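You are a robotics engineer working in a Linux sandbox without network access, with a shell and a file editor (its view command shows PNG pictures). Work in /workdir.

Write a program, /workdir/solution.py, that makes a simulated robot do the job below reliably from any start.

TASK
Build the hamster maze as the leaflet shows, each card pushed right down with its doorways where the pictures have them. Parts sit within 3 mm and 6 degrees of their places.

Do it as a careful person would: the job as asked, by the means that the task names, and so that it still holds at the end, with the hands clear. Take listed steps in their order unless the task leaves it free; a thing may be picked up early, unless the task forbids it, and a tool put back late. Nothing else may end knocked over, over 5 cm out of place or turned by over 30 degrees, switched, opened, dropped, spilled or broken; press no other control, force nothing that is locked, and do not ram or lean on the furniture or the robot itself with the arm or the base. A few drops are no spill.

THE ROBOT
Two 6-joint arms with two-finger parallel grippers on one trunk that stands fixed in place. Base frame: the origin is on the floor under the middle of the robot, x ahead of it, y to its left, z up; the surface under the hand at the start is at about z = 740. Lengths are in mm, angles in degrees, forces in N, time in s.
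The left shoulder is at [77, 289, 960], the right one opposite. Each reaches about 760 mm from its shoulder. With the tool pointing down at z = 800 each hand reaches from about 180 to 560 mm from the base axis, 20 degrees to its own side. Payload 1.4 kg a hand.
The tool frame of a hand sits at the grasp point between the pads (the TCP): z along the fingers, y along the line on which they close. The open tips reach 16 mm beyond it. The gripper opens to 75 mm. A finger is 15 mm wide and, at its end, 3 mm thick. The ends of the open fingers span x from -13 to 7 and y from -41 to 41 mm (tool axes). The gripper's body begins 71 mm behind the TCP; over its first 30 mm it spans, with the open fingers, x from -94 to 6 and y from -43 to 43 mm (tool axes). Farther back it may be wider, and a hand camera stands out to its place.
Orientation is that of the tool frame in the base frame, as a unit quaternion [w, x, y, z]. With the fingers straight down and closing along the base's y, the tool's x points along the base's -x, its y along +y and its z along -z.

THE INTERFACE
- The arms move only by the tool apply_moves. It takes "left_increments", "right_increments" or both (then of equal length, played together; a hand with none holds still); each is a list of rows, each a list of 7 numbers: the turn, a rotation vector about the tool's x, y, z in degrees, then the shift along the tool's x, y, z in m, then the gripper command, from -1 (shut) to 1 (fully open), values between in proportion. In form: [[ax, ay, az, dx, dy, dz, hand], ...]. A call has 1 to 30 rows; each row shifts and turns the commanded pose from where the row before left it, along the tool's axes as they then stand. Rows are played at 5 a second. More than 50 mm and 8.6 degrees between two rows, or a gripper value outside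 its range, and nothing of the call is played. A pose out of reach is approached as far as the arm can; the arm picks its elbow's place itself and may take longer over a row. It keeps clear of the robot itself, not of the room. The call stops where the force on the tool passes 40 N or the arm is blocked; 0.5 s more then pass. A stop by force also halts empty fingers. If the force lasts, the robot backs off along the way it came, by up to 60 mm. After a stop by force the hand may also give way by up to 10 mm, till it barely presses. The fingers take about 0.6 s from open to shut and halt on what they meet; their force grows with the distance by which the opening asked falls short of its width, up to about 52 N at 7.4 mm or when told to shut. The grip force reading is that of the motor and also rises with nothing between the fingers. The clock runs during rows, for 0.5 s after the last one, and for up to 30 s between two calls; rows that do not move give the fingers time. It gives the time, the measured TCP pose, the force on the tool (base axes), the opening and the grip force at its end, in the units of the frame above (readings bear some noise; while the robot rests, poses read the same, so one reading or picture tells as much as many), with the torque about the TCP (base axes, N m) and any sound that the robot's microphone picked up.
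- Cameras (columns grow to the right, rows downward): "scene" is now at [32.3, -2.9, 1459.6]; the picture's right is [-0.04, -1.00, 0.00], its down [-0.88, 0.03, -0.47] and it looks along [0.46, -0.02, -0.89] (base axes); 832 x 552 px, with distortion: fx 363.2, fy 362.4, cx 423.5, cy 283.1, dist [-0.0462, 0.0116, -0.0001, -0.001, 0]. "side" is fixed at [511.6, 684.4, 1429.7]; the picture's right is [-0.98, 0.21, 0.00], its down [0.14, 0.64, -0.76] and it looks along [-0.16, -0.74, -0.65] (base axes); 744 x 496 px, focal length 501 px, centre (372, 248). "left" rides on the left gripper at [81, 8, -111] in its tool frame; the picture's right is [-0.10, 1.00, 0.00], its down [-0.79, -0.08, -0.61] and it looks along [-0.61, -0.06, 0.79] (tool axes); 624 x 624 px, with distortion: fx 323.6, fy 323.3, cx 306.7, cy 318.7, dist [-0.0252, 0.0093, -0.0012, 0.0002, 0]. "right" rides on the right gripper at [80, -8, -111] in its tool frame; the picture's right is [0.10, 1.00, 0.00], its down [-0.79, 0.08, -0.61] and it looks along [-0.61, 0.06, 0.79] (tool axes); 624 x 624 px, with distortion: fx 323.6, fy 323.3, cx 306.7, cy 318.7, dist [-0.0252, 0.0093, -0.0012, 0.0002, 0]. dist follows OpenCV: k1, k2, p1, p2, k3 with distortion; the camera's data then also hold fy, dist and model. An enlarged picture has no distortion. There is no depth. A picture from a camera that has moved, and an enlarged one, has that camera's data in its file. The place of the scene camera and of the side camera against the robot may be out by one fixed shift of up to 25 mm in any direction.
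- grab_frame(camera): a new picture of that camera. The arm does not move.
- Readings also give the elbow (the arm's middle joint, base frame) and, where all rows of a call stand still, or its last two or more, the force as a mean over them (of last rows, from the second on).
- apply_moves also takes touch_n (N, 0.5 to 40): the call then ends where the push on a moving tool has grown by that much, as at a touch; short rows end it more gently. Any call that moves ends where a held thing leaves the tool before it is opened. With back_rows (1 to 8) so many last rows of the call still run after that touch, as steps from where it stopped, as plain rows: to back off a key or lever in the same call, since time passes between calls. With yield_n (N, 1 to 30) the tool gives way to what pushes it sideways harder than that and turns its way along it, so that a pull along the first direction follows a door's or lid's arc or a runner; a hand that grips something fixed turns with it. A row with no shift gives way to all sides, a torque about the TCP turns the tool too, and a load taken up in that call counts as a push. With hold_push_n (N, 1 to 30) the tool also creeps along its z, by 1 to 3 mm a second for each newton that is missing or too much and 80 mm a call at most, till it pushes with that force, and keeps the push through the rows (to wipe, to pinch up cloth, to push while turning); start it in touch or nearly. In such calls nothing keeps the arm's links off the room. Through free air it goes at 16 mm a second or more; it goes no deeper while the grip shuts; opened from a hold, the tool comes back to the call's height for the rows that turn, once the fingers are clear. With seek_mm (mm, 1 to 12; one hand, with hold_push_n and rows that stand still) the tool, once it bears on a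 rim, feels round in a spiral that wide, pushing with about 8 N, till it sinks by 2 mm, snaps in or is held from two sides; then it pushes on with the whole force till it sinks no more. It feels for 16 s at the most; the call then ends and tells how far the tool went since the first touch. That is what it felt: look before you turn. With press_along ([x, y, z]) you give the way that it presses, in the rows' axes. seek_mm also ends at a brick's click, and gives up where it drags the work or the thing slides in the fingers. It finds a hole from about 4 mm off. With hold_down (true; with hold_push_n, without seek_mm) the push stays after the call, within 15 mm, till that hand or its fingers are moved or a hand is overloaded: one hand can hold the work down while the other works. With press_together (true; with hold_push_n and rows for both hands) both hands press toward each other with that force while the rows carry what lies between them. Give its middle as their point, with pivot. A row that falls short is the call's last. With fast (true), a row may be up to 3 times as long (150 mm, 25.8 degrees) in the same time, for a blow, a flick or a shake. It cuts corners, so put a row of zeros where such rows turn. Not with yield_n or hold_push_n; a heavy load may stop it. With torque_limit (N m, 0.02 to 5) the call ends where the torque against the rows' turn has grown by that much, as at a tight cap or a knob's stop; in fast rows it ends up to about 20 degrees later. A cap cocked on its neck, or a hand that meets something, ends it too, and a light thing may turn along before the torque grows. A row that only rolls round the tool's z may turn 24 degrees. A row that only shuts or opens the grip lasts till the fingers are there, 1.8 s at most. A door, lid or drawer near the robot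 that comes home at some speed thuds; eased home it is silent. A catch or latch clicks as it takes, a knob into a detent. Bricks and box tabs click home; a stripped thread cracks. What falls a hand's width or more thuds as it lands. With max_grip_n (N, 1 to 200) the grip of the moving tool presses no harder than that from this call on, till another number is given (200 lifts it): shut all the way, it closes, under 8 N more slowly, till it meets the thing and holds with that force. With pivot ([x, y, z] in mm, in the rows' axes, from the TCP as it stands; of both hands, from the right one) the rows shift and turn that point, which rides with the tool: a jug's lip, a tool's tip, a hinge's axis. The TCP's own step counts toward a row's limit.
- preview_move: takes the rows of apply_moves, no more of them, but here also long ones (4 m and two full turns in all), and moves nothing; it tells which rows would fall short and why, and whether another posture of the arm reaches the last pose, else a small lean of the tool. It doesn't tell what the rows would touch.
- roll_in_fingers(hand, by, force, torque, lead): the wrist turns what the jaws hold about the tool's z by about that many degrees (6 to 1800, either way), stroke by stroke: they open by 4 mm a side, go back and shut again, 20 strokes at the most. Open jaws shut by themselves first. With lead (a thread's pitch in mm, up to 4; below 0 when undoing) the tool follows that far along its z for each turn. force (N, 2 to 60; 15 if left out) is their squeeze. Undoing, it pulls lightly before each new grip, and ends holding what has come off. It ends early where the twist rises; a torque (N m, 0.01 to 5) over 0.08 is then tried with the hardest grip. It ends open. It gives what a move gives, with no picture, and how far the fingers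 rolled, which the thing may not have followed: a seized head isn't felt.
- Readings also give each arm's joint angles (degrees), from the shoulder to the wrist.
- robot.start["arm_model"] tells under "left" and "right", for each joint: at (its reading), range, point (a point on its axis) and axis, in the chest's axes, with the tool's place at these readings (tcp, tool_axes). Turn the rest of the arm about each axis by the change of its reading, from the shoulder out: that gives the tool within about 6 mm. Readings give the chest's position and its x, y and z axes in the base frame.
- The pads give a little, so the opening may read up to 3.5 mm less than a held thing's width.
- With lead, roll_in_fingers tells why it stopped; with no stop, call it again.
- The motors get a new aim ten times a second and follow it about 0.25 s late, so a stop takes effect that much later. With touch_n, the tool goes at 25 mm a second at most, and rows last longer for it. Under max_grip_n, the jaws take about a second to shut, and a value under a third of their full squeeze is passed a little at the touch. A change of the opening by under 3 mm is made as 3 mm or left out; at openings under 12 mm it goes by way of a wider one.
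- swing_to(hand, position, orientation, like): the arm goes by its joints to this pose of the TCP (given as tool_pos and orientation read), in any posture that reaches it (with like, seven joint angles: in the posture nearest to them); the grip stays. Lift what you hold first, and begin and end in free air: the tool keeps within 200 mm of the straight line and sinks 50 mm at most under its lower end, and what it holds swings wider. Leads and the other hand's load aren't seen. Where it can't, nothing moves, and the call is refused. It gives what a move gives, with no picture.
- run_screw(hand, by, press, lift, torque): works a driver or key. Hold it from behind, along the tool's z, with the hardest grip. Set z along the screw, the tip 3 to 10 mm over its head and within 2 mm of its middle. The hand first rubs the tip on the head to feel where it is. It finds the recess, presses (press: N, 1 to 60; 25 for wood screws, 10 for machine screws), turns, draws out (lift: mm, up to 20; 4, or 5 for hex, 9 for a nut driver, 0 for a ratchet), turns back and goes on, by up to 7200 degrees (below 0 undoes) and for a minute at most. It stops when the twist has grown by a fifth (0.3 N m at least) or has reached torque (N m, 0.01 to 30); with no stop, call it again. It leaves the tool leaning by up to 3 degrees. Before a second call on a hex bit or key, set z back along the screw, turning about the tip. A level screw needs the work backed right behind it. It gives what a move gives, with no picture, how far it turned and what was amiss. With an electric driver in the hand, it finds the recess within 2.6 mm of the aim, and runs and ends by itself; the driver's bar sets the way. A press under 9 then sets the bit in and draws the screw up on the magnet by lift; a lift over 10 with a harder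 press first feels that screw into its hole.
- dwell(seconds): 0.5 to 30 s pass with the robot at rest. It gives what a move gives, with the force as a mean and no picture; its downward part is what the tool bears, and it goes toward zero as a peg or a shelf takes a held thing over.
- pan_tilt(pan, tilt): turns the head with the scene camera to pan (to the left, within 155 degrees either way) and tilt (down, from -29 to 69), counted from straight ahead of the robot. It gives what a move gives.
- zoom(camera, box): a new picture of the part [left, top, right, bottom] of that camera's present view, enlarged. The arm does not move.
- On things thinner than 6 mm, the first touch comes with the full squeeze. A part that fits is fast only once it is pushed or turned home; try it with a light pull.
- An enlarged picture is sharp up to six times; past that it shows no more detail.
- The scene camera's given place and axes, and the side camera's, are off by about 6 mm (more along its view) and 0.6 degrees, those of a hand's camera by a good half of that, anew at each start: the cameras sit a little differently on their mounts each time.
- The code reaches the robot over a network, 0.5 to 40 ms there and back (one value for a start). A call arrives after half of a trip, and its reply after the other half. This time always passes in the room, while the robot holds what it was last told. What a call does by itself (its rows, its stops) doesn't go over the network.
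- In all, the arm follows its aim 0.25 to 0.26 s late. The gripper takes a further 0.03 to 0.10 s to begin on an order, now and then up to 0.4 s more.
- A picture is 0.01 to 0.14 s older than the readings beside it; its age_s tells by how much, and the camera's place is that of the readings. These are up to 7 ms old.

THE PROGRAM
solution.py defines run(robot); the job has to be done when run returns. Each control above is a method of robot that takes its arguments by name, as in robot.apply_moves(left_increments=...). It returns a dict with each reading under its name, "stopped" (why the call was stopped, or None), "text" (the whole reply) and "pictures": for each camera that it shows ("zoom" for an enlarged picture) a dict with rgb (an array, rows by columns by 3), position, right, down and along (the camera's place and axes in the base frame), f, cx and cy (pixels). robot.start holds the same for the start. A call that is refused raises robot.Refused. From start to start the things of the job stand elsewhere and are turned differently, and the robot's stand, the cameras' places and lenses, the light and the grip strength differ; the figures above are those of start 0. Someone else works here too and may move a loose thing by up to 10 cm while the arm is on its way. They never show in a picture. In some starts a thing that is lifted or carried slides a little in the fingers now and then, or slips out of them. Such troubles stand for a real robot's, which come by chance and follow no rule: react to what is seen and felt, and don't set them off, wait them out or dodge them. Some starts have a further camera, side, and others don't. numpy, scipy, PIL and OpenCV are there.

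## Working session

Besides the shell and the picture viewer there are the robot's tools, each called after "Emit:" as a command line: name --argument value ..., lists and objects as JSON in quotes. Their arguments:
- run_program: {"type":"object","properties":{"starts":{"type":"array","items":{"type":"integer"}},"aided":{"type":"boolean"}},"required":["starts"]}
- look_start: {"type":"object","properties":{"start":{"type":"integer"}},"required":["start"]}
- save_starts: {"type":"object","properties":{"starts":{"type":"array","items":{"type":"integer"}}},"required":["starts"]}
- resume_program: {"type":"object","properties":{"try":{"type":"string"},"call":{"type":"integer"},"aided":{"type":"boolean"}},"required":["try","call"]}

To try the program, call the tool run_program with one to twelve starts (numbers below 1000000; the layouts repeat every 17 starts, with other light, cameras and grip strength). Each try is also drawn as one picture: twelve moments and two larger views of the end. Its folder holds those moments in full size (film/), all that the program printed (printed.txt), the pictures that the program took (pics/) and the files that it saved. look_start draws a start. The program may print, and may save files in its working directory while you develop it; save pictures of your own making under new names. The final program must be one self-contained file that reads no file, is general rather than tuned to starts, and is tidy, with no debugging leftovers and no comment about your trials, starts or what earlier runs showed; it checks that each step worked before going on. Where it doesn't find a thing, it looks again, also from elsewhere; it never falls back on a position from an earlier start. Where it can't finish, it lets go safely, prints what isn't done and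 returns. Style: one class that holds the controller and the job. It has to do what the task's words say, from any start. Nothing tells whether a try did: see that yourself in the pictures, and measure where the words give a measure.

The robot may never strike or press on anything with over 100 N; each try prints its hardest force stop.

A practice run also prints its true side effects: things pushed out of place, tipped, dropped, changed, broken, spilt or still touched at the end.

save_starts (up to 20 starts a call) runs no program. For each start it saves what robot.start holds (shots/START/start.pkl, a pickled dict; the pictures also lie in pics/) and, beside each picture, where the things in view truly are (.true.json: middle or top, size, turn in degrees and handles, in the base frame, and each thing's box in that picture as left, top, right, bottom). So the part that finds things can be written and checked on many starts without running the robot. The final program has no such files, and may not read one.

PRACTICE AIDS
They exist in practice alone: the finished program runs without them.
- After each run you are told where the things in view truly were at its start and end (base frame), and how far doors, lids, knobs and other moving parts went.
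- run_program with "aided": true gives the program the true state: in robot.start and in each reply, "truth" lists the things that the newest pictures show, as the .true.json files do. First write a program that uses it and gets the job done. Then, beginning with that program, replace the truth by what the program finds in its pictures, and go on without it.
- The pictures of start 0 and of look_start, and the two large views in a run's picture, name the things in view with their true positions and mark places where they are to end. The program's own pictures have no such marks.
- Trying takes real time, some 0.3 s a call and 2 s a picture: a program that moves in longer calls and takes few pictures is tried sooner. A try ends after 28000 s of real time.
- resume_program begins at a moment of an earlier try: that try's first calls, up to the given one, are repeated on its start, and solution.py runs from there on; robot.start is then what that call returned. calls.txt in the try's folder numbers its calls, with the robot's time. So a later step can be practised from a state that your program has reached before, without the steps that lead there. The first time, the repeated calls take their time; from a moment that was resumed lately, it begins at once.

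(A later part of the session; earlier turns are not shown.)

```bash
cd /workdir; cat src/c_vision.py src/d_arm.py
```

```text
# ---------------------------------------------------------------- pictures


def make_view(picture):
    """A picture with its lens; camera is the camera's pose, and screen what stands in its way."""
    left, _, right = np.linalg.svd(np.transpose([picture["right"], picture["down"], picture["along"]]))
    rgb = np.asarray(picture["rgb"], np.float32)
    camera = pose(picture["position"], left @ right)
    return Bag(rgb=rgb, smooth=cv2.GaussianBlur(rgb, (0, 0), 0.7), camera=camera, given=camera,
               focal=np.array([picture["f"], picture.get("fy", picture["f"])]), screen=shape(), maps={},
               centre=np.array([picture["cx"], picture["cy"]]) - 0.5, lens=np.array(picture.get("dist", [0] * 5), float))


def pixels(view, local):
    """Pixels of points given in the camera's axes."""
    depth = np.maximum(local[..., 2], 1e-3)
    x, y = np.clip(local[..., 0] / depth, -2, 2), np.clip(local[..., 1] / depth, -2, 2)
    k1, k2, p1, p2, k3 = view.lens
    r = x * x + y * y
    gain = 1 + r * (k1 + r * (k2 + r * k3))
    bent = [x * gain + 2 * p1 * x * y + p2 * (r + 2 * x * x), y * gain + p1 * (r + 2 * y * y) + 2 * p2 * x * y]
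    return np.stack(bent, -1) * view.focal + view.centre


def project(view, points):
    return pixels(view, apply(inv(view.camera), points))


def rays(view, spots):
    matrix = np.array([[view.focal[0], 0, view.centre[0]], [0, view.focal[1], view.centre[1]], [0, 0, 1]])
    flat = cv2.undistortPoints(np.reshape(spots, (-1, 1, 2)).astype(float), matrix, view.lens)[:, 0]
    return unit(np.c_[flat, np.ones(len(flat))] @ view.camera[:3, :3].T)


def on_level(view, spots, z):
    """Where the rays through pixels meet a level plane."""
    eye, along = view.camera[:3, 3], rays(view, spots)
    return eye + along * ((z - eye[2]) / np.minimum(along[:, 2], -1e-3))[:, None]


def within(view, spots, margin=4):
    return ((spots > margin) & (spots < np.array(view.rgb.shape[1::-1]) - 1 - margin)).all(-1)


def sample(image, spots):
    """Values of an image between its pixels."""
    flat = spots.reshape(-1, 2).astype(np.float32)
    padded = np.resize(flat, (len(flat) // 1024 + 1, 1024, 2))
    values = cv2.remap(image, padded, None, cv2.INTER_LINEAR, borderMode=cv2.BORDER_REPLICATE)
    return values.reshape(-1, *image.shape[2:])[:len(flat)].reshape(spots.shape[:-1] + image.shape[2:])


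def in_sight(view, body, frame, limit=1500):
    """Edge samples of a shape at a pose that the view shows: points and runs in the shape's frame."""
    eye = apply(inv(frame), view.camera[:3, 3])
    sight = unit(body.points - eye)
    across = np.cross(body.runs, sight)
    points = body.points + unit(across) * body.radii[:, None]
    chosen = np.nonzero(within(view, project(view, apply(frame, points))) & (np.linalg.norm(across, axis=1) > 0.2))[0]
    chosen = chosen[~hidden(view.camera[:3, 3], apply(frame, points[chosen]), view.screen, 0)]
    chosen = chosen[~hidden(eye, points[chosen], body)]
    if len(chosen) > limit:
        chosen = chosen[np.linspace(0, len(chosen) - 1, limit).astype(int)]
    return points[chosen], body.runs[chosen]


def traces(view, frame, points, runs):
    """Pixels of edge samples, and the normals of their edges in the picture."""
    spots = project(view, apply(frame, points))
    along = unit(project(view, apply(frame, points + runs * 0.5)) - spots)
    return spots, along[:, ::-1] * [1, -1]


def find_steps(view, spots, normals, reach):
    """Offsets along the normals to the likeliest step in colour, and how clear each is (0 to 1)."""
    offsets = np.arange(-np.ceil(reach) - 2, np.ceil(reach) + 2.1, 0.5 if reach < 5 else 1)
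    step = offsets[1] - offsets[0]
    grid = (spots[:, None, None] + normals[:, None, None] * offsets[:, None, None]
            + (normals[:, ::-1] * [1, -1])[:, None, None] * np.arange(-2, 3)[:, None])
    profile = sample(view.smooth, grid).mean(2)
    span = round(1 / step)
    change = profile[:, 2 * span:] - profile[:, :-2 * span]
    level = (profile[:, 2 * span:] + profile[:, :-2 * span]).mean(2) / 2
    strength = np.linalg.norm(change, axis=2) / np.sqrt(level + 15)
    offsets = offsets[span + 1:-span - 1]
    before, here, after = strength[:, :-2], strength[:, 1:-1], strength[:, 2:]
    peaks = (here > before) & (here >= after) & (np.abs(offsets) <= reach)
    clear = peaks * np.clip((here - 0.5) / 2.5, 0, 1)
    best = np.argmax(clear * here**0.3 * np.exp(-(offsets / reach)**2), 1)
    rows = np.arange(len(spots))
    before, here, after = before[rows, best], here[rows, best], after[rows, best]
    fine = np.clip((before - after) / (2 * (before + after - 2 * here) - 1e-9), -0.5, 0.5)
    return offsets[best] + fine * step, clear[rows, best]


def fit_edges(views, body, start, spread, reaches, pivot=(0, 0, 0), limit=1500):
    """Fit a shape's pose to the edges in pictures.

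    spread is the doubt about the starting pose (three shifts, three turns about the pivot, in the shape's
    axes), and reaches are the search widths in pixels, round by round. Gives the pose, the share and
    number of edge samples that were found in place, whether too few were in sight, and the doubt that is left.
    """
    anchor, step = start @ pose(pivot), np.zeros(6)
    prior = np.diag(1 / np.square(spread))
    frame, seen, last = start, [], np.full(6, np.inf)
    for reach in reaches:
        if np.abs(step - last).max() > 1:
            seen, last = [in_sight(view, body, frame, limit) for view in views], step.copy()
        slopes, misses, weights = [np.zeros((0, 6))], [np.zeros(0)], [np.zeros(0)]
        trials = [anchor @ nudge(step + 0.01 * axis) @ inv(pose(pivot)) for axis in np.eye(6)]
        for view, (points, runs) in zip(views, seen):
            if len(points):
                spots, normals = traces(view, frame, points, runs)
                offsets, clear = find_steps(view, spots, normals, reach)
                moves = np.array([project(view, apply(trial, points)) - spots for trial in trials])
                slopes.append(np.einsum("knj,nj->nk", moves, normals) / 0.01)
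                misses.append(offsets)
                weights.append(clear)
        slopes, misses, weights = np.vstack(slopes), np.concatenate(misses), np.concatenate(weights)
        change, scale = np.zeros(6), max(0.5, reach / 4)
        for width in (3 * scale, 2 * scale, scale, scale):
            trust = weights / (1 + ((misses - slopes @ change) / width)**2)**2 / (2 * scale)**2
            normal = slopes.T @ (slopes * trust[:, None]) + prior
            change = np.linalg.solve(normal, slopes.T @ (trust * misses) - prior @ step)
        step = step + change
        frame = anchor @ nudge(step) @ inv(pose(pivot))
    found = np.minimum(1, 2 * weights) * (np.abs(misses - slopes @ change) < reaches[-1] / 2)
    return Bag(pose=frame, share=found.sum() / max(1, len(found)), count=found.sum(), blind=len(found) < 25, step=step,
               doubt=np.sqrt(np.diag(np.linalg.inv(normal))))


def edge_maps(view, width):
    """For six directions of the normal, how near each pixel lies to such an edge (1 on it)."""
    if width in view.maps:
        return view.maps[width]
    dx, dy = (cv2.Sobel(view.smooth, cv2.CV_32F, *order) / 4 for order in ((1, 0), (0, 1)))
    xx, xy, yy = (cv2.blur((a * b).sum(2), (5, 5)) for a, b in ((dx, dx), (dx, dy), (dy, dy)))
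    direction = np.arctan2(2 * xy, xx - yy) / 2
    strong = np.hypot(2 * xy, xx - yy) / (view.smooth.mean(2) + 15) > 4
    maps = []
    for k in range(6):
        aligned = np.cos(2 * (direction - k * np.pi / 6)) > 0.6
        distance = cv2.distanceTransform((~(strong & aligned)).astype(np.uint8), cv2.DIST_L2, 3)
        maps.append(np.exp(-(np.minimum(distance, 50) / width)**2))
    view.maps[width] = np.array(maps)
    return view.maps[width]


def edge_scores(view, body, start, trials, width):
    """How well a shape's edges meet the picture's at each of many poses near a start (0 to 1)."""
    points, runs = in_sight(view, body, start, 350)
    if len(points) < 10:
        return np.zeros(len(trials))
    normals = traces(view, start, points, runs)[1]
    bins = np.round(np.arctan2(normals[:, 1], normals[:, 0]) / (np.pi / 6)).astype(int) % 6
    spots = pixels(view, carried(inv(view.camera) @ np.asarray(trials), points))
    inside = within(view, spots, 0)
    column, row = np.moveaxis(np.where(inside[..., None], np.round(spots), 0).astype(int), -1, 0)
    return np.where(inside, edge_maps(view, width)[bins, row, column], 0.3).mean(1)


def board_green(rgb):
    red, green, blue = np.moveaxis(rgb + 4, -1, 0)
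    return (green > 1.04 * red) & (green > 0.98 * blue) & (blue > 0.55 * green) & (green < 2 * red) & (green > 25)


def plan_view(view, mask, z, low, high, cell):
    """A mask as it falls on a level plane, between two corners; rows run along x and columns along y."""
    x, y = np.meshgrid(*(np.arange(a, b, cell) for a, b in zip(low, high)), indexing="ij")
    spots = project(view, np.stack([x, y, np.full(x.shape, z)], -1))
    return np.where(within(view, spots), sample(mask.astype(np.float32), spots), 0).astype(np.float32)


def board_poses(view, z):
    """Likely poses of the board in a picture, from its green around the maze."""
    cell, low = 6, (-100, -900)
    green = plan_view(view, board_green(view.smooth), z, low, (1100, 900), cell)
    x, y = np.meshgrid(np.arange(-330, 331, cell), np.arange(-480, 481, cell), indexing="ij")
    found = []
    for angle in range(-24, 25, 2):
        u, v = np.abs(np.moveaxis(apply(spin(2, -angle), np.stack([x, y, 0 * x], -1)), -1, 0)[:2])
        pattern = np.where((u < 150) & (v < 390), 1, -1.0 * ((u < 190) & (v < 430))) - 2 * ((u < 110) & (v < 120))
        _, score, _, (column, row) = cv2.minMaxLoc(cv2.matchTemplate(green, pattern.astype(np.float32), cv2.TM_CCORR))
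        found.append((-score, angle, low[0] + 330 + row * cell, low[1] + 480 + column * cell))
    return [shift(x, y, z) @ spin(2, angle) for _, angle, x, y in sorted(found)[:3]]


def search(view, body, start, trials, spread, width, pivot=(0, 0, 0), enough=0.75, count=4):
    """Fit a shape from the best few trial poses that differ; gives the best fit."""
    fits, tried = [], []
    for trial in np.asarray(trials)[np.argsort(-edge_scores(view, body, start, trials, width))]:
        if all(np.abs(gap(trial, other) / spread).max() > 0.5 for other in tried):
            tried.append(trial)
            fits.append(fit_edges([view], body, trial, spread, [2.5 * width, 1.5 * width, 5, 3, 2, 2], pivot, 800))
            if len(fits) == count or fits[-1].share > enough:
                break
    return max(fits, key=lambda fit: fit.share)


def likely_poses(view, body, anchor, covariance):
    """Poses of a shape that meet a picture best, drawn from a doubt about an anchor and narrowed round by round."""
    chance, steps = np.random.default_rng(0), np.zeros((1, 6))
    for share, width in ((1, 9), (0.4, 6), (0.15, 4)):
        scatter = chance.normal(size=(len(steps), 1800 // len(steps), 6)) @ np.linalg.cholesky(covariance).T
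        steps = (steps[:, None] + share * scatter).reshape(-1, 6)
        trials = np.array([anchor @ nudge(step) @ inv(anchor) for step in steps])
        best = np.argsort(-edge_scores(view, body, np.eye(4), trials, width))[:30]
        steps = steps[best]
    return trials[best]


def fit_kit(view, kit, tool, covariance):
    """The kit's pose in a hand's picture, given the doubt about the hand; a weak fit is tried again from round about."""
    doubt, pivot = np.sqrt(np.diag(covariance)), tool[:3, 3]
    spread = np.repeat([2 + 2 * doubt[:3].max(), 0.6 + 2 * doubt[3:].max()], 3)
    fits = [fit_edges([view], kit, np.eye(4), spread, [10, 6, 4, 3, 2, 2], pivot)]
    for wide in (1.2, 2):
        if max(fit.share for fit in fits) < 0.78:
            trials = likely_poses(view, kit, tool, wide**2 * (covariance + np.diag([9, 9, 9, 0.5, 0.5, 0.5])))
            fits.append(search(view, kit, np.eye(4), trials, np.maximum(spread, [8, 8, 8, 2, 2, 2]), 4, pivot, 0.78))
    for step in np.vstack([np.eye(3), -np.eye(3)]) * 4:
        best = max(fits, key=lambda fit: fit.share)
        if best.share < 0.78:
            fits.append(fit_edges([view], kit, pose(step) @ best.pose, spread + 2, [6, 5, 4, 3, 2, 2], pivot))
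    return max(fits, key=lambda fit: fit.share)


def scale_at(view, point):
    """Pixels to the mm at a point."""
    return view.focal[0] / max(40, apply(inv(view.camera), point)[2])


def reaches_at(scale, widest):
    """Search widths in pixels, round by round, from so many mm down."""
    return np.maximum(2, scale * np.geomspace(widest, 0.6, 6))


def wary(view, start, found, middle):
    """A found pose, less its shift from the start along a flat line of sight, which a picture tells poorly."""
    sight = unit(apply(start, middle) - view.camera[:3, 3])
    flat = unit(sight * [1, 1, 0])
    along = flat @ (apply(found, middle) - apply(start, middle))
    return pose(-flat * along * np.interp(-sight[2], [0.25, 0.6], [1, 0])) @ found


def fit_racked(view, part):
    """Fit a card or the flag in its rack, where it may lean to either side."""
    fits = [fit_edges([view], part.shape, part.pose @ spin(0, tilt), [1, 0.5, 0.2, 2, 0.1, 0.3], (6, 4, 3, 2, 2), part.middle)
            for tilt in RACK_TILTS]
    return max(fits, key=lambda fit: fit.share + 0.08 * (fit is fits[0]))


def cup_purple(view):
    red, green, blue = np.moveaxis(view.smooth + 4, -1, 0)
    return ((red > 1.2 * green) & (blue > 1.15 * green) & (blue > 0.62 * red) & (red > 24)).astype(np.float32)


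def hurdle_paint(view):
    """The hurdles' orange (2) and their white (1), which is bluer than what lies round it."""
    red, green, blue = np.moveaxis(view.smooth + 4, -1, 0)
    span = min(151, int(30 * scale_at(view, on_level(view, np.array(red.shape[::-1]) / 2, 0)[0])) | 1)
    around = cv2.morphologyEx(blue, cv2.MORPH_OPEN, np.ones((span, span), np.uint8))
    white = (blue > 1.25 * around) & (blue > 0.66 * red) & (red > 0.95 * green) & (blue > 60) & (green > 0.8 * blue)
    return np.maximum(white, 2 * ((red > 1.85 * green) & (green > 1.2 * blue) & (red > 50))).astype(np.float32)


def paint_map(view, part):
    if part.paint not in view.maps:
        view.maps[part.paint] = part.paint(view)
    return view.maps[part.paint]


def sightings(view, part, painted, low, high, count):
    """Points between two corners where the view shows the most of a part's paint that no known thing accounts for."""
    cell, level, eye = 2, 9, view.camera[:3, 3]
    plan = plan_view(view, paint_map(view, part), level, low, high, cell)
    plan = cv2.morphologyEx(plan, cv2.MORPH_OPEN, np.ones((2, 2), np.uint8))
    cells = np.argwhere(plan > 0)
    points = np.c_[cells * cell + low, np.full(len(cells), level)]
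    on_board, on_table = (eye + (points - eye) * (z - eye[2]) / (level - eye[2]) for z in (0, TABLE))
    on_label = (np.abs(on_board[:, :2] - [-136, 310]) < [13, 64]).all(1)
    plan[tuple(cells[on_label].T)] *= np.where(plan[tuple(cells[on_label].T)] > 1.2, 1, 0.15)
    plan[tuple(cells[hidden(eye, points, view.screen, 2) | hidden(eye, on_table, painted, 3)].T)] = 0
    density, found = cv2.GaussianBlur(plan, (0, 0), 9 / cell), []
    while len(found) < count and density.max() > 0.1:
        row, column = np.unravel_index(density.argmax(), density.shape)
        found.append(np.array([low[0] + row * cell, low[1] + column * cell, level]))
        cv2.circle(density, (int(column), int(row)), 26 // cell, 0, -1)
    return found


def paint_cover(view, part, points):
    """Share of some points that show a part's paint."""
    spots = project(view, points)
    return np.where(within(view, spots, 0), np.minimum(1, sample(paint_map(view, part), spots)), 0.3).mean(-1)


def can_rest(part, frames, relief, give):
    """At which of some poses a part would stay: not sunk into anything, and borne all round its middle."""
    points = carried(frames, part.skin)
    result = headroom(relief, points, -3).min(1) > -give
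    touching = headroom(relief, points[result], 3) < give
    around = np.array([spin(2, angle)[:3, 0] for angle in range(0, 360, 45)]).T
    spans = (points[result] - carried(frames[result], part.middle[None])) @ around
    result[result] = np.where(touching[..., None], spans, -9).max(1).min(1) > -1
    return result


def locate(view, part, point, relief):
    """The poses that a loose part seen about a point may have, best first, from all the ways in which it can rest."""
    spot, scale, trials = project(view, point), scale_at(view, point), []
    grid = np.array([shift(x, y) for x in range(-14, 15, 2) for y in range(-14, 15, 2)])
    for rest, level in itertools.product(part.rests, (TABLE, 0, FLOOR)):
        start = pose(on_level(view, spot, level - apply(rest, part.skin)[:, 2].min())[0]) @ rest
        borne = part.skin[apply(rest, part.skin)[:, 2].argmin()] if leaning(part, rest) else part.middle
        below = carried(grid @ start, borne[None])[:, 0] * [1, 1, 0] + [0, 0, level]
        frames = (grid @ start)[(headroom(relief, below, 3) < 1) & (headroom(relief, below, -3) > -1)]
        frames = frames[can_rest(part, frames, relief, 2)] if len(frames) else frames
        if len(frames):
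            scores = edge_scores(view, part.shape, start, frames, round(1 + 1.2 * scale))
            scores += 0.5 * paint_cover(view, part, carried(frames, part.core))
            trials.append((scores.max() - 0.1 * leaning(part, rest), frames[scores.argmax()]))
    trials = distinct(part, [Bag(score=score, pose=frame) for score, frame in trials], 9, 12)
    fits = [refine(view, part, trial.pose, 3) for trial in trials]
    fits += [] if part.pose is None else [refine(view, part, part.pose, 3)]
    flip = pose(part.middle) @ spin(0, 180) @ pose(-part.middle)
    fits += [refine(view, part, fit.pose @ flip, 2) for fit in distinct(part, fits, 6, 2)]
    fits = [polish(view, part, fit) for fit in distinct(part, fits, 6, 5)]
    for fit in fits:
        fit.score -= 0.2 * (not can_rest(part, fit.pose[None], relief, 2.5)[0]) + part.rarely_upturned * (fit.pose[2, 2] < -0.9)
    return distinct(part, fits, 6, 4)


def distinct(part, fits, apart, count):
    """The best few of some fits whose poses are so many mm apart."""
    kept = []
    for fit in sorted(fits, key=lambda fit: -fit.score):
        if len(kept) < count and all(unlike(part, fit.pose, other.pose) > apart for other in kept):
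            kept.append(fit)
    return kept


def leaning(part, frame):
    """Whether a part at a pose lies on none of its faces."""
    return np.abs((frame @ part.twins)[:, 2, :3]).max() < np.cos(np.radians(6))


def laid_flat(view, part, frame):
    """A nearly flat pose made quite flat, and moved along the line of sight onto the nearest level."""
    frame = max(frame @ part.twins, key=lambda twin: np.abs(twin[2, :3]).max())
    middle, up = apply(frame, part.middle), frame[:3, :3] @ np.round(frame[2, :3])
    flat = pose(rotation=turn(np.degrees(np.cross(up, (0, 0, 1)))) @ frame[:3, :3]) @ pose(-part.middle)
    height = -apply(flat, part.skin)[:, 2].min()
    level = min((TABLE, 0, FLOOR), key=lambda level: abs(level + height - middle[2]))
    return pose(on_level(view, project(view, middle), level + height)[0]) @ flat


def unlike(part, frame, other):
    """The most by which a part's points differ between two poses, in mm."""
    return np.linalg.norm(carried(frame @ part.twins, part.skin) - apply(other, part.skin), axis=-1).max(1).min()


def refine(view, part, start, doubt):
    """Fit a loose part near a pose; one that lies flat stays so. The score also counts its paint."""
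    middle = pose(apply(start, part.middle))
    body, scale = moved(inv(middle) @ start, part.shape), scale_at(view, middle[:3, 3])
    free = leaning(part, start)
    spread = np.array([1, 1, 1, 3, 3, 3] if free else [1, 1, 0.1, 0.05, 0.05, 3]) * doubt
    fit = fit_edges([view], body, middle, spread, reaches_at(scale, 1.2 * doubt))
    fit.pose = middle @ nudge(fit.step * (1 if free else [1, 1, 0, 0, 0, 1])) @ inv(middle) @ start
    if free and not leaning(part, fit.pose):
        return refine(view, part, laid_flat(view, part, fit.pose), 1.5)
    core = apply(fit.pose, part.core)
    core = core[~hidden(view.camera[:3, 3], core, view.screen)]
    fit.cover = paint_cover(view, part, core) if len(core) else 0
    fit.score = fit.share * fit.count / (fit.count + 12) + 0.3 * fit.cover - 0.1 * free
    return fit


def polish(view, part, fit):
    """Try a weak fit again from all round, as it may have caught on the wrong edges."""
    starts = [shift(*spin(2, angle)[:2, 0] * 2.5) @ fit.pose for angle in range(0, 360, 60) if fit.share < 0.75]
    return max([fit] + [refine(view, part, start, 1.5) for start in starts], key=lambda fit: fit.score)

# ---------------------------------------------------------------- what the readings miss
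# An arm's errors: its mount (6), joint offsets (6), sag (6), play (6) and a local rest at the tool (6).

FRICTION = np.array([0.45, 1.35, 1.0, 1.3, 1.25, 0.85])
SCATTER = np.array([0.05, 0.3, 0.22, 0.15, 0.15, 0.12])
PLAY = np.array([0.2, 0.05, 0.02, 0.08, 0.17, 0.07])
SAG = np.array([0, 0.05, 0.02, 0.5, 0.3, 0])
BLOCKED = 9.0
ROUGHLY = np.array([2.5, 2, 5, 2, 2, 2])
POISED, PARKED = np.array([-8.0, -12, 112, 68, 90, -8]), np.array([0.0, -10, 80, 45, 90, 0])
LOCAL_DOUBT = np.array([0.6, 0.6, 0.6, 0.17, 0.17, 0.17])
ERROR_DOUBT = np.r_[[9] * 3, [1.2] * 3, [2.5] * 6, SAG * 0.6, PLAY * 0.5, LOCAL_DOUBT]


def new_arm(hand):
    return Bag(hand=hand, base=np.eye(4), errors=np.r_[np.zeros(12), SAG, np.zeros(12)],
               covariance=np.diag(ERROR_DOUBT**2), friction=np.array([-FRICTION, FRICTION]), slack=np.zeros(6),
               joints=None, aim=None, width=75.0, grip=1.0, mount=None, seen_at=np.zeros(6), held=None, hold=None,
               shunned=[])


def weight_torques(joints):
    """Torque of the arm's own weight on each joint, in N m."""
    angles = np.radians(np.moveaxis(joints, -1, 0))
    fore, pitch = angles[1] + angles[2], angles[1] + angles[2] + angles[3]
    wrist = (1.05 + 0.52 * np.sin(angles[4])) * np.sin(pitch)
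    elbow = 4.95 * np.sin(fore) - 1.44 * np.cos(fore) + wrist
    sway = -0.52 * np.cos(angles[4]) * np.cos(pitch)
    return np.stack([0 * fore, 8.5 * np.sin(angles[1]) + elbow, elbow, wrist, sway, 0 * fore], -1)


def joint_errors(arm, joints, errors):
    return errors[6:12] + errors[12:18] * weight_torques(joints) + errors[18:24] * arm.slack


def arm_mount(arm, errors):
    shoulder = shift(60, 300 * SIDES[arm.hand], 960)
    return arm.base @ shoulder @ nudge(errors[:6]) @ inv(shoulder)


def tool_at(arm, joints=None, errors=None):
    """True pose of the tool in the kit's frame, by default as the arm stands."""
    joints, errors = arm.joints if joints is None else joints, arm.errors if errors is None else errors
    return arm_mount(arm, errors) @ forward(arm.hand, joints + joint_errors(arm, joints, errors)) @ nudge(errors[24:])


def joints_for(arm, tools):
    """Joint readings that bring the tool to true poses, and the leeway there (mm; a degree counts as 2)."""
    true, reach = inverse(arm.hand, inv(arm_mount(arm, arm.errors)) @ tools @ inv(nudge(arm.errors[24:])))
    joints = true - joint_errors(arm, true - joint_errors(arm, true, arm.errors), arm.errors)
    limits = np.minimum(np.minimum(joints, true) - JOINT_LOW, JOINT_HIGH - np.maximum(joints, true)).min(-1)
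    return joints, np.min([reach, spare_reach(joints[..., 2]), 2 * limits], 0)


def body_room(arm, joints, width):
    """How far a hand keeps from the robot's platform and from its own shoulder, both as read and in truth."""
    both = np.array([joints, joints + joint_errors(arm, joints, arm.errors)])
    points = carried(forward(arm.hand, both), hand_corners(width))
    column = [(60, 300 * SIDES[arm.hand], z) for z in (872, 1000)]
    platform, shoulder = (np.linalg.norm(points - points.clip(*box), axis=-1) for box in (PLATFORM, column))
    return np.minimum(platform, shoulder - 68).min((0, -1))


def shunning(arm, joints):
    """What it costs to go again to about a posture that has led to a setback."""
    return sum(8 * np.exp(-np.square(joints - other).sum(-1) / 20**2) for other in arm.shunned)


def dipped(arm, joints, point, z):
    """Joint angles with the shoulder alone turned so that a point of the tool comes to a height."""
    for _ in range(2):
        here, there = ((tool_at(arm, joints + [0, k, 0, 0, 0, 0]) @ point)[2, 3] for k in (0, 1))
        joints = joints + [0, (z - here) / (there - here), 0, 0, 0, 0]
    return joints


def foresee(arm):
    """Let the local rest fade with the way gone since the last look; gives slopes and doubt of the tool's pose."""
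    kept = 0.9 * np.exp(-size(arm.joints - arm.seen_at) / 15)
    fade = np.r_[np.ones(24), [kept] * 6]
    arm.errors, arm.seen_at = arm.errors * fade, arm.joints
    arm.covariance = arm.covariance * np.outer(fade, fade) + np.diag((1 - fade**2) * ERROR_DOUBT**2)
    slopes = slopes_of(lambda errors: tool_at(arm, errors=errors), arm.errors)
    return slopes @ arm.covariance @ slopes.T


def learn(arm, tool, doubt):
    """Kalman step of an arm's errors toward a tool pose that a picture has shown."""
    errors = arm.errors
    for _ in range(2):
        slopes = slopes_of(lambda values: tool_at(arm, errors=values), errors)
        miss = gap(tool_at(arm, errors=errors), tool) + slopes @ (errors - arm.errors)
        gain = arm.covariance @ slopes.T @ np.linalg.inv(slopes @ arm.covariance @ slopes.T + np.diag(doubt**2))
        errors = arm.errors + gain @ miss
    arm.errors, arm.covariance = errors, arm.covariance - gain @ slopes @ arm.covariance
```

```bash
cd /workdir; cat src/e_parts.py
```

```text
# ---------------------------------------------------------------- the parts, in the leaflet's order
# A part has its pose, its goal, the turns that leave it looking the same (twins), its feet, the height over
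# its goal at which it meets its seat (rim), the share of that under which it stands safely (footing), and
# the miss along its x and y that the seat takes (slack).
# A loose part also has the ways in which it can rest, and those in which it may be set down on the way (stands).

FINGERTIP = np.array([1.0, 0, 16])
MOVE_COST = 6.0
TIGHT, BARRED = 7.0, 100.0
SKEW = np.array([3, 1.5, 8, 5, 11])
TIP_CORNERS = np.array([(6.0, 0, 15), (-4, 0, 15)])
HOVER = 6.0
GENTLE = 9.0
PATIENCE = 14
SIGHT_LINE = np.linspace((4, 0, 0), (81, 0, -111), 40)
STOPS = [(0, 0, FLOOR), (-42, 10, FLOOR), (30, 25, FLOOR), (-70, 330, 0), (0, 335, 0), (-110, -200, 0), (-110, -300, 0)]


def grasp_at(frame, lean, reach, width, cost):
    """A grasp: the tool's pose in the part's frame, closing along a frame's y with the tips so far past its origin."""
    return Bag(tool=frame @ spin(1, lean) @ DOWN @ shift(z=reach) @ pose(-FINGERTIP), width=width, cost=cost)


def top_grasps(height, places, depths, yaw=0, width=4, cost=0):
    """Grasps on the top of a card: by its faces, or turned by a yaw."""
    return [grasp_at(shift(x, 0, height - depth) @ spin(2, yaw + flip), lean, 0, width,
                     cost + abs(x) / 30 + (max(depths) - depth) / 6)
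            for flip in (0, 180) for x in places for depth in depths for lean in range(-50, 56, 5)]


def ring_grasps(frame, reaches, width, cost):
    """Whole rings of 36 grasps round a frame's y."""
    return [grasp_at(frame, lean, reach, width, cost + (max(reaches) - reach) / 4)
            for reach in reaches for lean in range(0, 360, 10)]


def new_part(name, body, start, goal, half, rim, slack, grasps, **more):
    top = corners_of(body)[..., 2].max()
    feet = np.array([(x * half[0], y * half[1], 0) for x in (-1, 1) for y in (-1, 1)])
    if start is not None:
        palms = carried(np.array([grasp.tool for grasp in grasps]), palm_points())
        grasps = [grasp for grasp, palm in zip(grasps, palms) if distances(palm, body).min() > 5]
    usual = dict(twins=np.eye(4)[None], squeeze=200, skin=body.points[::2], entry=np.zeros(3),
                 middle=corners_of(body).mean((0, 1)), core=body.points[body.points[:, 2] > top - 25][::3],
                 seating=[1, 0.4, 3, 0.6, 1.5, 0.2], swivel=0.5, footing=0.8, home_rim=RACK_TOP, round=False)
    return Bag(name=name, shape=body, pose=start, goal=goal, feet=feet, rim=rim, slack=np.array(slack), grasps=grasps,
               top=top, rise=max(45, rim + 20), home=start, loose=start is None, known=start is not None, done=False,
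               patience=PATIENCE, **{**usual, **more})


def loose_part(name, body, goal, half, slack, grasps, middle, rests, stands, twin_step, **more):
    return new_part(name, body, None, goal, half, 3.55, slack, grasps, middle=np.array(middle, float),
                    rests=[rest @ inv(pose(middle)) for rest in rests], stands=stands,
                    twins=np.array([spin(2, angle) for angle in range(0, 360, twin_step)]), **more)


def cup():
    def rings(profile, count):
        return np.array([start for radius, z in profile for start, _ in circle(0, 0, radius, z, count)])

    grasps = [grasp for z in (11, 15) for grasp in ring_grasps(shift(z=z), (0, 4, 8), 30.5, 0)]
    grasps += ring_grasps(shift(z=11) @ spin(0, 90), (-7.5, -5, 0), 22, 3)
    stands = [np.eye(4), spin(0, 180)] + [spin(2, yaw) @ spin(0, 88) for yaw in range(0, 360, 15)]
    rests = stands + [spin(2, yaw) @ spin(0, roll) for roll in (12, 45, 135) for yaw in range(0, 360, 15)]
    skin = rings([(13.6, 0), (14.8, 1.5), (15, 8), (15.25, 14.5), (15.5, 21), (14.2, 22)], 16)
    core = rings(itertools.product((6, 12), (4, 11, 19)), 8)
    return loose_part("purple cup", cup_shape(), shift(*RING, FLOOR), (0, 0), (2.5, 2.5), grasps, (0, 0, 11), rests, stands,
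                      15, skin=skin, core=core, paint=cup_purple, rarely_upturned=0.12, span=190, squeeze=GENTLE, round=True)


def hurdle(name, y):
    grasps = [grasp for x in (0, -8, 8, -16, 16) for grasp in ring_grasps(shift(x, 0, 9), (-2, 1, 4), 12, x * x / 120)]
    grasps += ring_grasps(shift(z=9) @ spin(2, 90), (-2, 1, 4), 44, 0.5)
    grasps += [grasp for x in (0, -16, 16) for roll in (90, -90)
               for grasp in ring_grasps(shift(x, 0, 9) @ spin(0, roll), (1, 3), 18, 0.5 + x * x / 120)]
    rests = [spin(2, yaw) @ spin(1, pitch) @ spin(0, roll)
             for pitch, rolls in ((0, (0, 45, 90, 135, 180)), (22, (0, 90, -90, 180)), (45, (0, 90, -90, 180)), (90, (0,)))
             for roll in rolls for yaw in range(0, 180 if pitch == roll % 180 == 0 else 360, 12)]
    stands = [spin(2, yaw) @ spin(0, roll) for roll in (0, 90, -90, 180) for yaw in range(0, 180, 15)]
    profile = (5, 0), (6, 1.5), (6, 8.5), (6, 15.5), (4, 18)
    skin = np.array([(x, s * out, z) for x in np.linspace(-22, 22, 15) for s in (1, -1) for out, z in profile])
    core = np.array(list(itertools.product(np.linspace(-19, 19, 9), (-3.5, 3.5), (3, 9, 15))))
    return loose_part(name, hurdle_shape(), shift(0, y, FLOOR) @ spin(2, 90), (22, 5), (0.8, 1.7), grasps, (0, 0, 9), rests,
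                      stands, 180, skin=skin, core=core, paint=hurdle_paint, rarely_upturned=0, span=95, squeeze=20)


def flag(start, goal):
    """The flag turns freely on its pole, so it is taken only where the fingers keep well clear of its pennant."""
    pennant = np.array([(x, 0, z) for x in range(4, 40) for z in range(86, 113, 2) if abs(z - 99) <= (40 - x) * 13 / 36])
    grasps = []
    for yaw, z, lean in itertools.product(range(-60, 61, 5), (66, 70, 78), range(-60, 1, 5)):
        grasp = grasp_at(spin(2, yaw) @ shift(z=z), lean, 1, 8, abs(z - 70) / 20)
        x, y, along = apply(inv(grasp.tool), pennant).T
        back = np.interp(along, FINGER[::-1, 0], FINGER[::-1, 1]) + 0.7
        clear = np.maximum(0.75 * (back - x), along - 15)[np.abs(y) > 2.8].min(initial=5)
        grasp.cost += 1.5 * max(0, 5 - clear)
        grasps += [grasp] * bool(clear > 2.5)
    return new_part("flag", flag_shape(), start, goal, (0, 0), 27.5, (1.5, 1.5), grasps, seating=[1, 1, 3, 2, 2, 8], swivel=6,
                    footing=0.5, home_rim=HOLDER_TOP)


def kit_parts():
    across, parts = spin(2, -90), [cup(), hurdle("right hurdle", -93), hurdle("left hurdle", 93)]
    for name, y, x, doors in (("blue", 190, -31, (-93, 31, 93)), ("yellow", 252, 31, (-93, -31, 93))):
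        parts.append(new_part(name + " card", card_shape(121, 56, doors, top_slits=(-62, 0, 62)), shift(15, y),
                              shift(x, 0, FLOOR) @ across, (121, 2), 56, (1, 2), top_grasps(56, range(-60, 61, 15), (16, 22))))
    for name, y, seat, doors in (("pink", -232, 62, (-62, 62)), ("white", -284, 0, (0, 62)), ("orange", -180, -62, (-62,))):
        parts.append(new_part(name + " card", card_shape(90, 56, doors, low_slits=(-31, 31)), shift(35, y),
                              shift(0, seat, FLOOR), (90, 2), 56, (1, 2), top_grasps(56, range(-56, 57, 7), (12, 16, 20))))
    for name, x, side in (("green", 75, -1), ("red", 0, 1)):
        parts.append(new_part(name + " gate", card_shape(24, 76), shift(x, -345) @ across,
                              shift(side * 98.5, -side * 93, FLOOR) @ across, (24, 2), 56, (1.5, 2),
                              top_grasps(76, range(-12, 13, 6), (12, 16)) + top_grasps(76, (0,), (13, 16), 90, 48, 20),
                              entry=np.array([2.0 * side, 0, 0])))
    return parts + [flag(shift(100, 345) @ across, shift(*SOCKET, FLOOR) @ across)]


def hand_points(width):
    return np.vstack([finger_points(width), palm_points()])


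def tool_costs(arm, relief, tools, openings, rise):
    """Cost of a hand at each tool pose, with the fingers so wide and room to rise; from BARRED up it can't be there."""
    openings = np.broadcast_to(openings, tools.shape[:-2])
    costs = np.full(openings.shape, np.inf)
    live = (tools[..., 2, 2] < -0.3) & (np.abs(tools[..., 2, 1]) < 0.36)
    joints = np.zeros((2, *openings.shape, 6))
    joints[:, live], leeway = joints_for(arm, np.array([tools[live], shift(z=rise) @ tools[live]]))
    costs[live] = np.where(leeway.min(0) > 7, 40 / leeway.min(0).clip(7) + shunning(arm, joints[0, live]), np.inf)
    costs[live] += 5 * (1 + tools[live][:, 2, 2])
    live = np.isfinite(costs)
    costs[live] += 2.5 * (headroom(relief, carried(tools[live], SIGHT_LINE), 1).min(-1) < 0)
    costs[live] += 6 * np.maximum(0, 0.5 - tools[live][:, 2, :3] @ unit(SIGHT_LINE[-1]))
    for opening in np.unique(openings[live]):
        places, skin = np.argwhere(live & (openings == opening)), hand_points(opening)
        for k in range(0, len(places), 2000):
            chosen = places[k:k + 2000]
            room = body_room(arm, joints[(slice(2), *chosen.T)], opening).min(0)
            costs[tuple(chosen.T)] += np.where(room > 3, np.maximum(0, 20 - room) / 5, np.inf)
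            chosen = chosen[room > 3]
            points = carried(tools[tuple(chosen.T)], skin)
            for wide, high, cost in ((8, 2.5, 0.5), (5, 2, 1.2), (3, 1.5, 3), (2, 1.2, 5), (1, 1, 8), (0, 0.5, BARRED)):
                close = headroom(relief, points, wide).min(-1) < high
                chosen, points = chosen[close], points[close]
                costs[tuple(chosen.T)] += cost
            costs[tuple(chosen.T)] += 4 * (headroom(relief, points, 2) < 0.5).sum(-1)
    return costs


def grasp_costs(arm, relief, frames, grasps, gape, rise):
    """Cost of each grasp on a part at each pose, with the fingers so much wider than the part."""
    tools = np.asarray(frames)[..., None, :, :] @ np.array([grasp.tool for grasp in grasps])
    return tool_costs(arm, relief, tools, np.array([grasp.width for grasp in grasps]) + gape, rise)


def skewed(part, tools, widths, skews):
    """Grasps that are shifted along their x and z and turned about their three axes at the fingertips.

    Gives the tools, centred on what then lies between the fingers, the span of that, and the cost of a poor grip.
    """
    moves = spin(0, skews[:, 2]) @ spin(1, skews[:, 3]) @ spin(2, skews[:, 4])
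    moves[:, :3, 3] = FINGERTIP - moves[:, :3, :3] @ FINGERTIP + np.insert(skews[:, :2], 1, 0, axis=1)
    faces = carried(np.linalg.inv(tools), part.skin)[..., 1] / (widths[:, None] / 2 - 1)
    tools = tools @ moves
    x, y, z = np.moveaxis(carried(np.linalg.inv(tools), part.skin), -1, 0)
    depth = np.min([16 - z, 7 - x, x - np.interp(z, FINGER[::-1, 0], FINGER[::-1, 1])], 0)
    bite = np.min([np.where(side * faces > 1, depth, 0).max(1) for side in (1, -1)], 0)
    low, high = np.where(depth > -1.5, y, 0).min(1), np.where(depth > -1.5, y, 0).max(1)
    tools[:, :3, 3] += tools[:, :3, 1] * (low + high)[:, None] / 2
    costs = 4 * np.maximum(0, 4.5 - bite)**2 + np.abs(skews[:, 2]) * (0.1 + widths / 90) + np.abs(skews[:, 4]) / 5
    return tools, np.ceil(high - low), np.where((bite > 2) & (np.abs(skews) < 2.5 * SKEW).all(1), costs, np.inf)


def standing(part, rotation, spot):
    """Pose of a part that is turned so and stands on a spot."""
    return pose(spot - apply(rotation, part.middle) * [1, 1, 0] - [0, 0, apply(rotation, part.skin)[:, 2].min()]) @ rotation


def misses(feet, frame, goal):
    """How far a part's feet are at a pose from where a goal has them, in the goal's axes."""
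    return apply(inv(goal) @ frame, feet) - feet


def least(values):
    return np.unravel_index(values.argmin(), values.shape)


def seat_costs(arm, part, relief, grasps):
    return 1.3 * grasp_costs(arm, relief, part.goal @ part.twins, grasps, 2, part.rise - 8)


def stopovers(arms, part, relief):
    """Poses in which a loose part can be set down, the cost from each to its goal, and that of each arm's grasps."""
    stops = np.array([standing(part, rotation, spot) for spot in STOPS for rotation in part.stands])
    stops = stops[headroom(relief, carried(stops, part.skin), 14).min(1) > -0.5]
    there = np.array([np.vstack([grasp_costs(arm, relief, some[:, None] @ part.twins, part.grasps, 9, 25).min(1)
                                 for some in np.array_split(stops, 12)]) for arm in arms])
    rings = there.reshape(*there.shape[:2], -1, 36)
    tipped = np.min([np.roll(rings, k, -1) + k * k for k in range(-2, 3)], 0).reshape(there.shape)
    onward = direct = np.array([seat_costs(arm, part, relief, part.grasps).min(0) for arm in arms])
    for _ in range(4):
        costs = (there + [grasp.cost for grasp in part.grasps] + onward[:, None]).min((0, 2)) + MOVE_COST
        onward = np.minimum(direct, (tipped + costs[:, None]).min(1))
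    return stops, costs, onward


def tight_pick(arm, part, relief, onward):
    """The cheapest skewed grasp on a part in a tight spot: drawn at random, and narrowed round by round."""
    chance = np.random.default_rng(part.patience)
    tools = part.twins[:, None] @ np.array([grasp.tool for grasp in part.grasps])
    upward, leeway = (part.pose @ tools)[..., 2, :3], joints_for(arm, part.pose @ tools)[1]
    kinds = np.argwhere((upward[..., 2] < -0.5) & (np.abs(upward[..., 1]) < 0.36) & (leeway > -25) & (onward < BARRED))
    skews, best = np.zeros((len(kinds), 5)), Bag(cost=np.inf)
    for share, count in ((1, 30000), (0.5, 6000), (0.4, 4000), (0.25, 3000), (0.15, 3000), (0.1, 2000)):
        if len(kinds):
            drawn = chance.integers(len(kinds), size=count)
            kinds, skews = kinds[drawn], skews[drawn] + share * SKEW * chance.normal(size=(count, 5))
            widths = np.array([grasp.width for grasp in part.grasps])[kinds[:, 1]]
            batches = zip(*(np.array_split(values, 10) for values in (tools[tuple(kinds.T)], widths, skews)))
            chosen, spans, costs = map(np.concatenate, zip(*(skewed(part, *batch) for batch in batches)))
            live = np.isfinite(costs)
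            costs[live] += onward[kinds[live, 1]] + tool_costs(arm, relief, part.pose @ chosen[live], spans[live] + 5, 25)
            order = np.argsort(costs)[:np.isfinite(costs).sum()]
            order = order[np.sort(np.unique(kinds[order], axis=0, return_index=True)[1])][:round(10 + 40 * share)]
            kinds, skews = kinds[order], skews[order]
            if len(order) and costs[order[0]] < best.cost:
                twin, grasp = part.twins[kinds[0, 0]], part.grasps[kinds[0, 1]]
                best = Bag(cost=costs[order[0]], arm=arm, twin=twin, grasp=grasp, tool=inv(twin) @ chosen[order[0]],
                           span=spans[order[0]])
                best.skew = skews[0]  #D
    return best


def best_pick(arms, part, relief):
    """The arm and grasp that begin the cheapest chain of moves to a part's goal."""
    first = np.array([grasp_costs(arm, relief, part.pose @ part.twins, part.grasps, 5, 25) for arm in arms])
    onward = np.array([seat_costs(arm, part, relief, part.grasps).min(0) for arm in arms])
    if part.loose and (first + onward[:, None]).min() > min(first.min(), TIGHT) + MOVE_COST + 2:
        onward = stopovers(arms, part, relief)[2]
    onward = onward + [grasp.cost for grasp in part.grasps]
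    a, twin, g = least(first + onward[:, None])
    grasp = part.grasps[g]
    moves = [Bag(cost=first[a, twin, g] + onward[a, g], arm=arms[a], twin=part.twins[twin], grasp=grasp, tool=grasp.tool,
                 span=grasp.width)]
    if part.loose and first[a, twin, g] > TIGHT:
        moves += [tight_pick(arm, part, relief, costs) for arm, costs in zip(arms, onward)]
    return min(moves, key=lambda move: move.cost)


def best_place(arms, arm, relief, seat):
    """Where to put the part in a hand, as it is held: at its goal, or else at a stop, tipped a little if need be."""
    part, grasp = arm.held, Bag(tool=inv(arm.hold), width=arm.width + 1)
    costs = seat_costs(arm, part, relief, [Bag(tool=shift(z=1) @ grasp.tool, width=grasp.width)])[:, 0] + (0 if seat else np.inf)
    places = [Bag(cost=costs.min(), pose=part.goal @ part.twins[costs.argmin()], rest=None)]
    if part.loose and costs.min() > MOVE_COST + 4:
        stops, onward, _ = stopovers(arms, part, relief)
        frames, middle = stops[:, None] @ part.twins, pose(apply(arm.hold, part.middle))
        for angle in range(-20, 21, 10):
            tipped = grasp.tool @ middle @ spin(1, angle) @ inv(middle)
            costs = grasp_costs(arm, relief, frames, [Bag(tool=tipped, width=grasp.width)], 9, 25)[..., 0] + onward[:, None]
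            rest = frames[least(costs)]
            frame = rest @ tipped @ arm.hold
            lift = apply(rest, part.skin)[:, 2].min() - apply(frame, part.skin)[:, 2].min()
            places.append(Bag(cost=costs.min() + angle**2 / 100, pose=shift(z=lift) @ frame, rest=rest))
    return min(places, key=lambda place: place.cost)


def refit_hold(views, part, hold):
    """How a carried part now sits in the fingers, from its hand's picture and perhaps one from the side."""
    tool, closely = views[0].tool, len(views) > 1
    hanging = tool @ pose(FINGERTIP * (not part.loose)) @ spin(1, np.degrees(np.arctan2(-tool[2, 0], -tool[2, 2])))
    body = moved(inv(hanging) @ tool @ hold, part.shape)
    sideways = closely and len(in_sight(views[1], body, hanging)[0]) > 15
    firm = [1, 0.3, 1, 0.5, 1, part.swivel] if sideways else [0.05, 0.3, 1.5 if part.loose else 0.05, 0.4, 0.05, 0.4]
    slack = [3 if sideways else 0.3, 0.3, 4, 0.4, 6, part.swivel]
    still, starts = fit_edges(views, body, hanging, firm, (5, 4, 3, 2, 2)), [hanging]
    if closely and still.share < 0.8:
        starts += [hanging @ shift(x, 0, z) @ spin(1, pitch)
                   for x in ((-6, 0, 6) if part.loose and sideways else (0,)) for z in (-3, 3, 10) for pitch in (-6, 0, 6)]
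    slid = max((fit_edges(views, body, start, slack, (14, 10, 6, 4, 3, 2, 2)) for start in starts), key=lambda fit: fit.share)
    apart = np.abs(np.subtract(*(project(views[-1], apply(fit.pose, body.points)) for fit in (slid, still)))).max()
    has_slid = slid.share > still.share + (0.05 if closely else 0.15) and apart > 2.5 and slid.count > max(25, still.count + 5)
    MazeBuilder.log(MazeBuilder, "closely" if closely else "held", round(still.share, 2), int(still.count), still.step, "slid", round(slid.share, 2), int(slid.count), gap(hanging, slid.pose)[[0, 2, 4]], apart, "SLID" if has_slid else "")  #D
    if has_slid or still.share > 0.5:
        return inv(tool) @ (slid if has_slid else still).pose @ inv(hanging) @ tool @ hold
    return hold


def widest_gape(relief, tool, width, least_one):
    """The widest opening beyond a width at which the fingers keep clear of all, up to 22 mm."""
    def room(gape, wide):
        return headroom(relief, apply(tool, hand_points(width + gape)), wide).min()

    return max([least_one] + [gape for gape in (6, 9, 12, 16, 22) if room(gape, 3) >= min(0.5, room(0, 0))])
```

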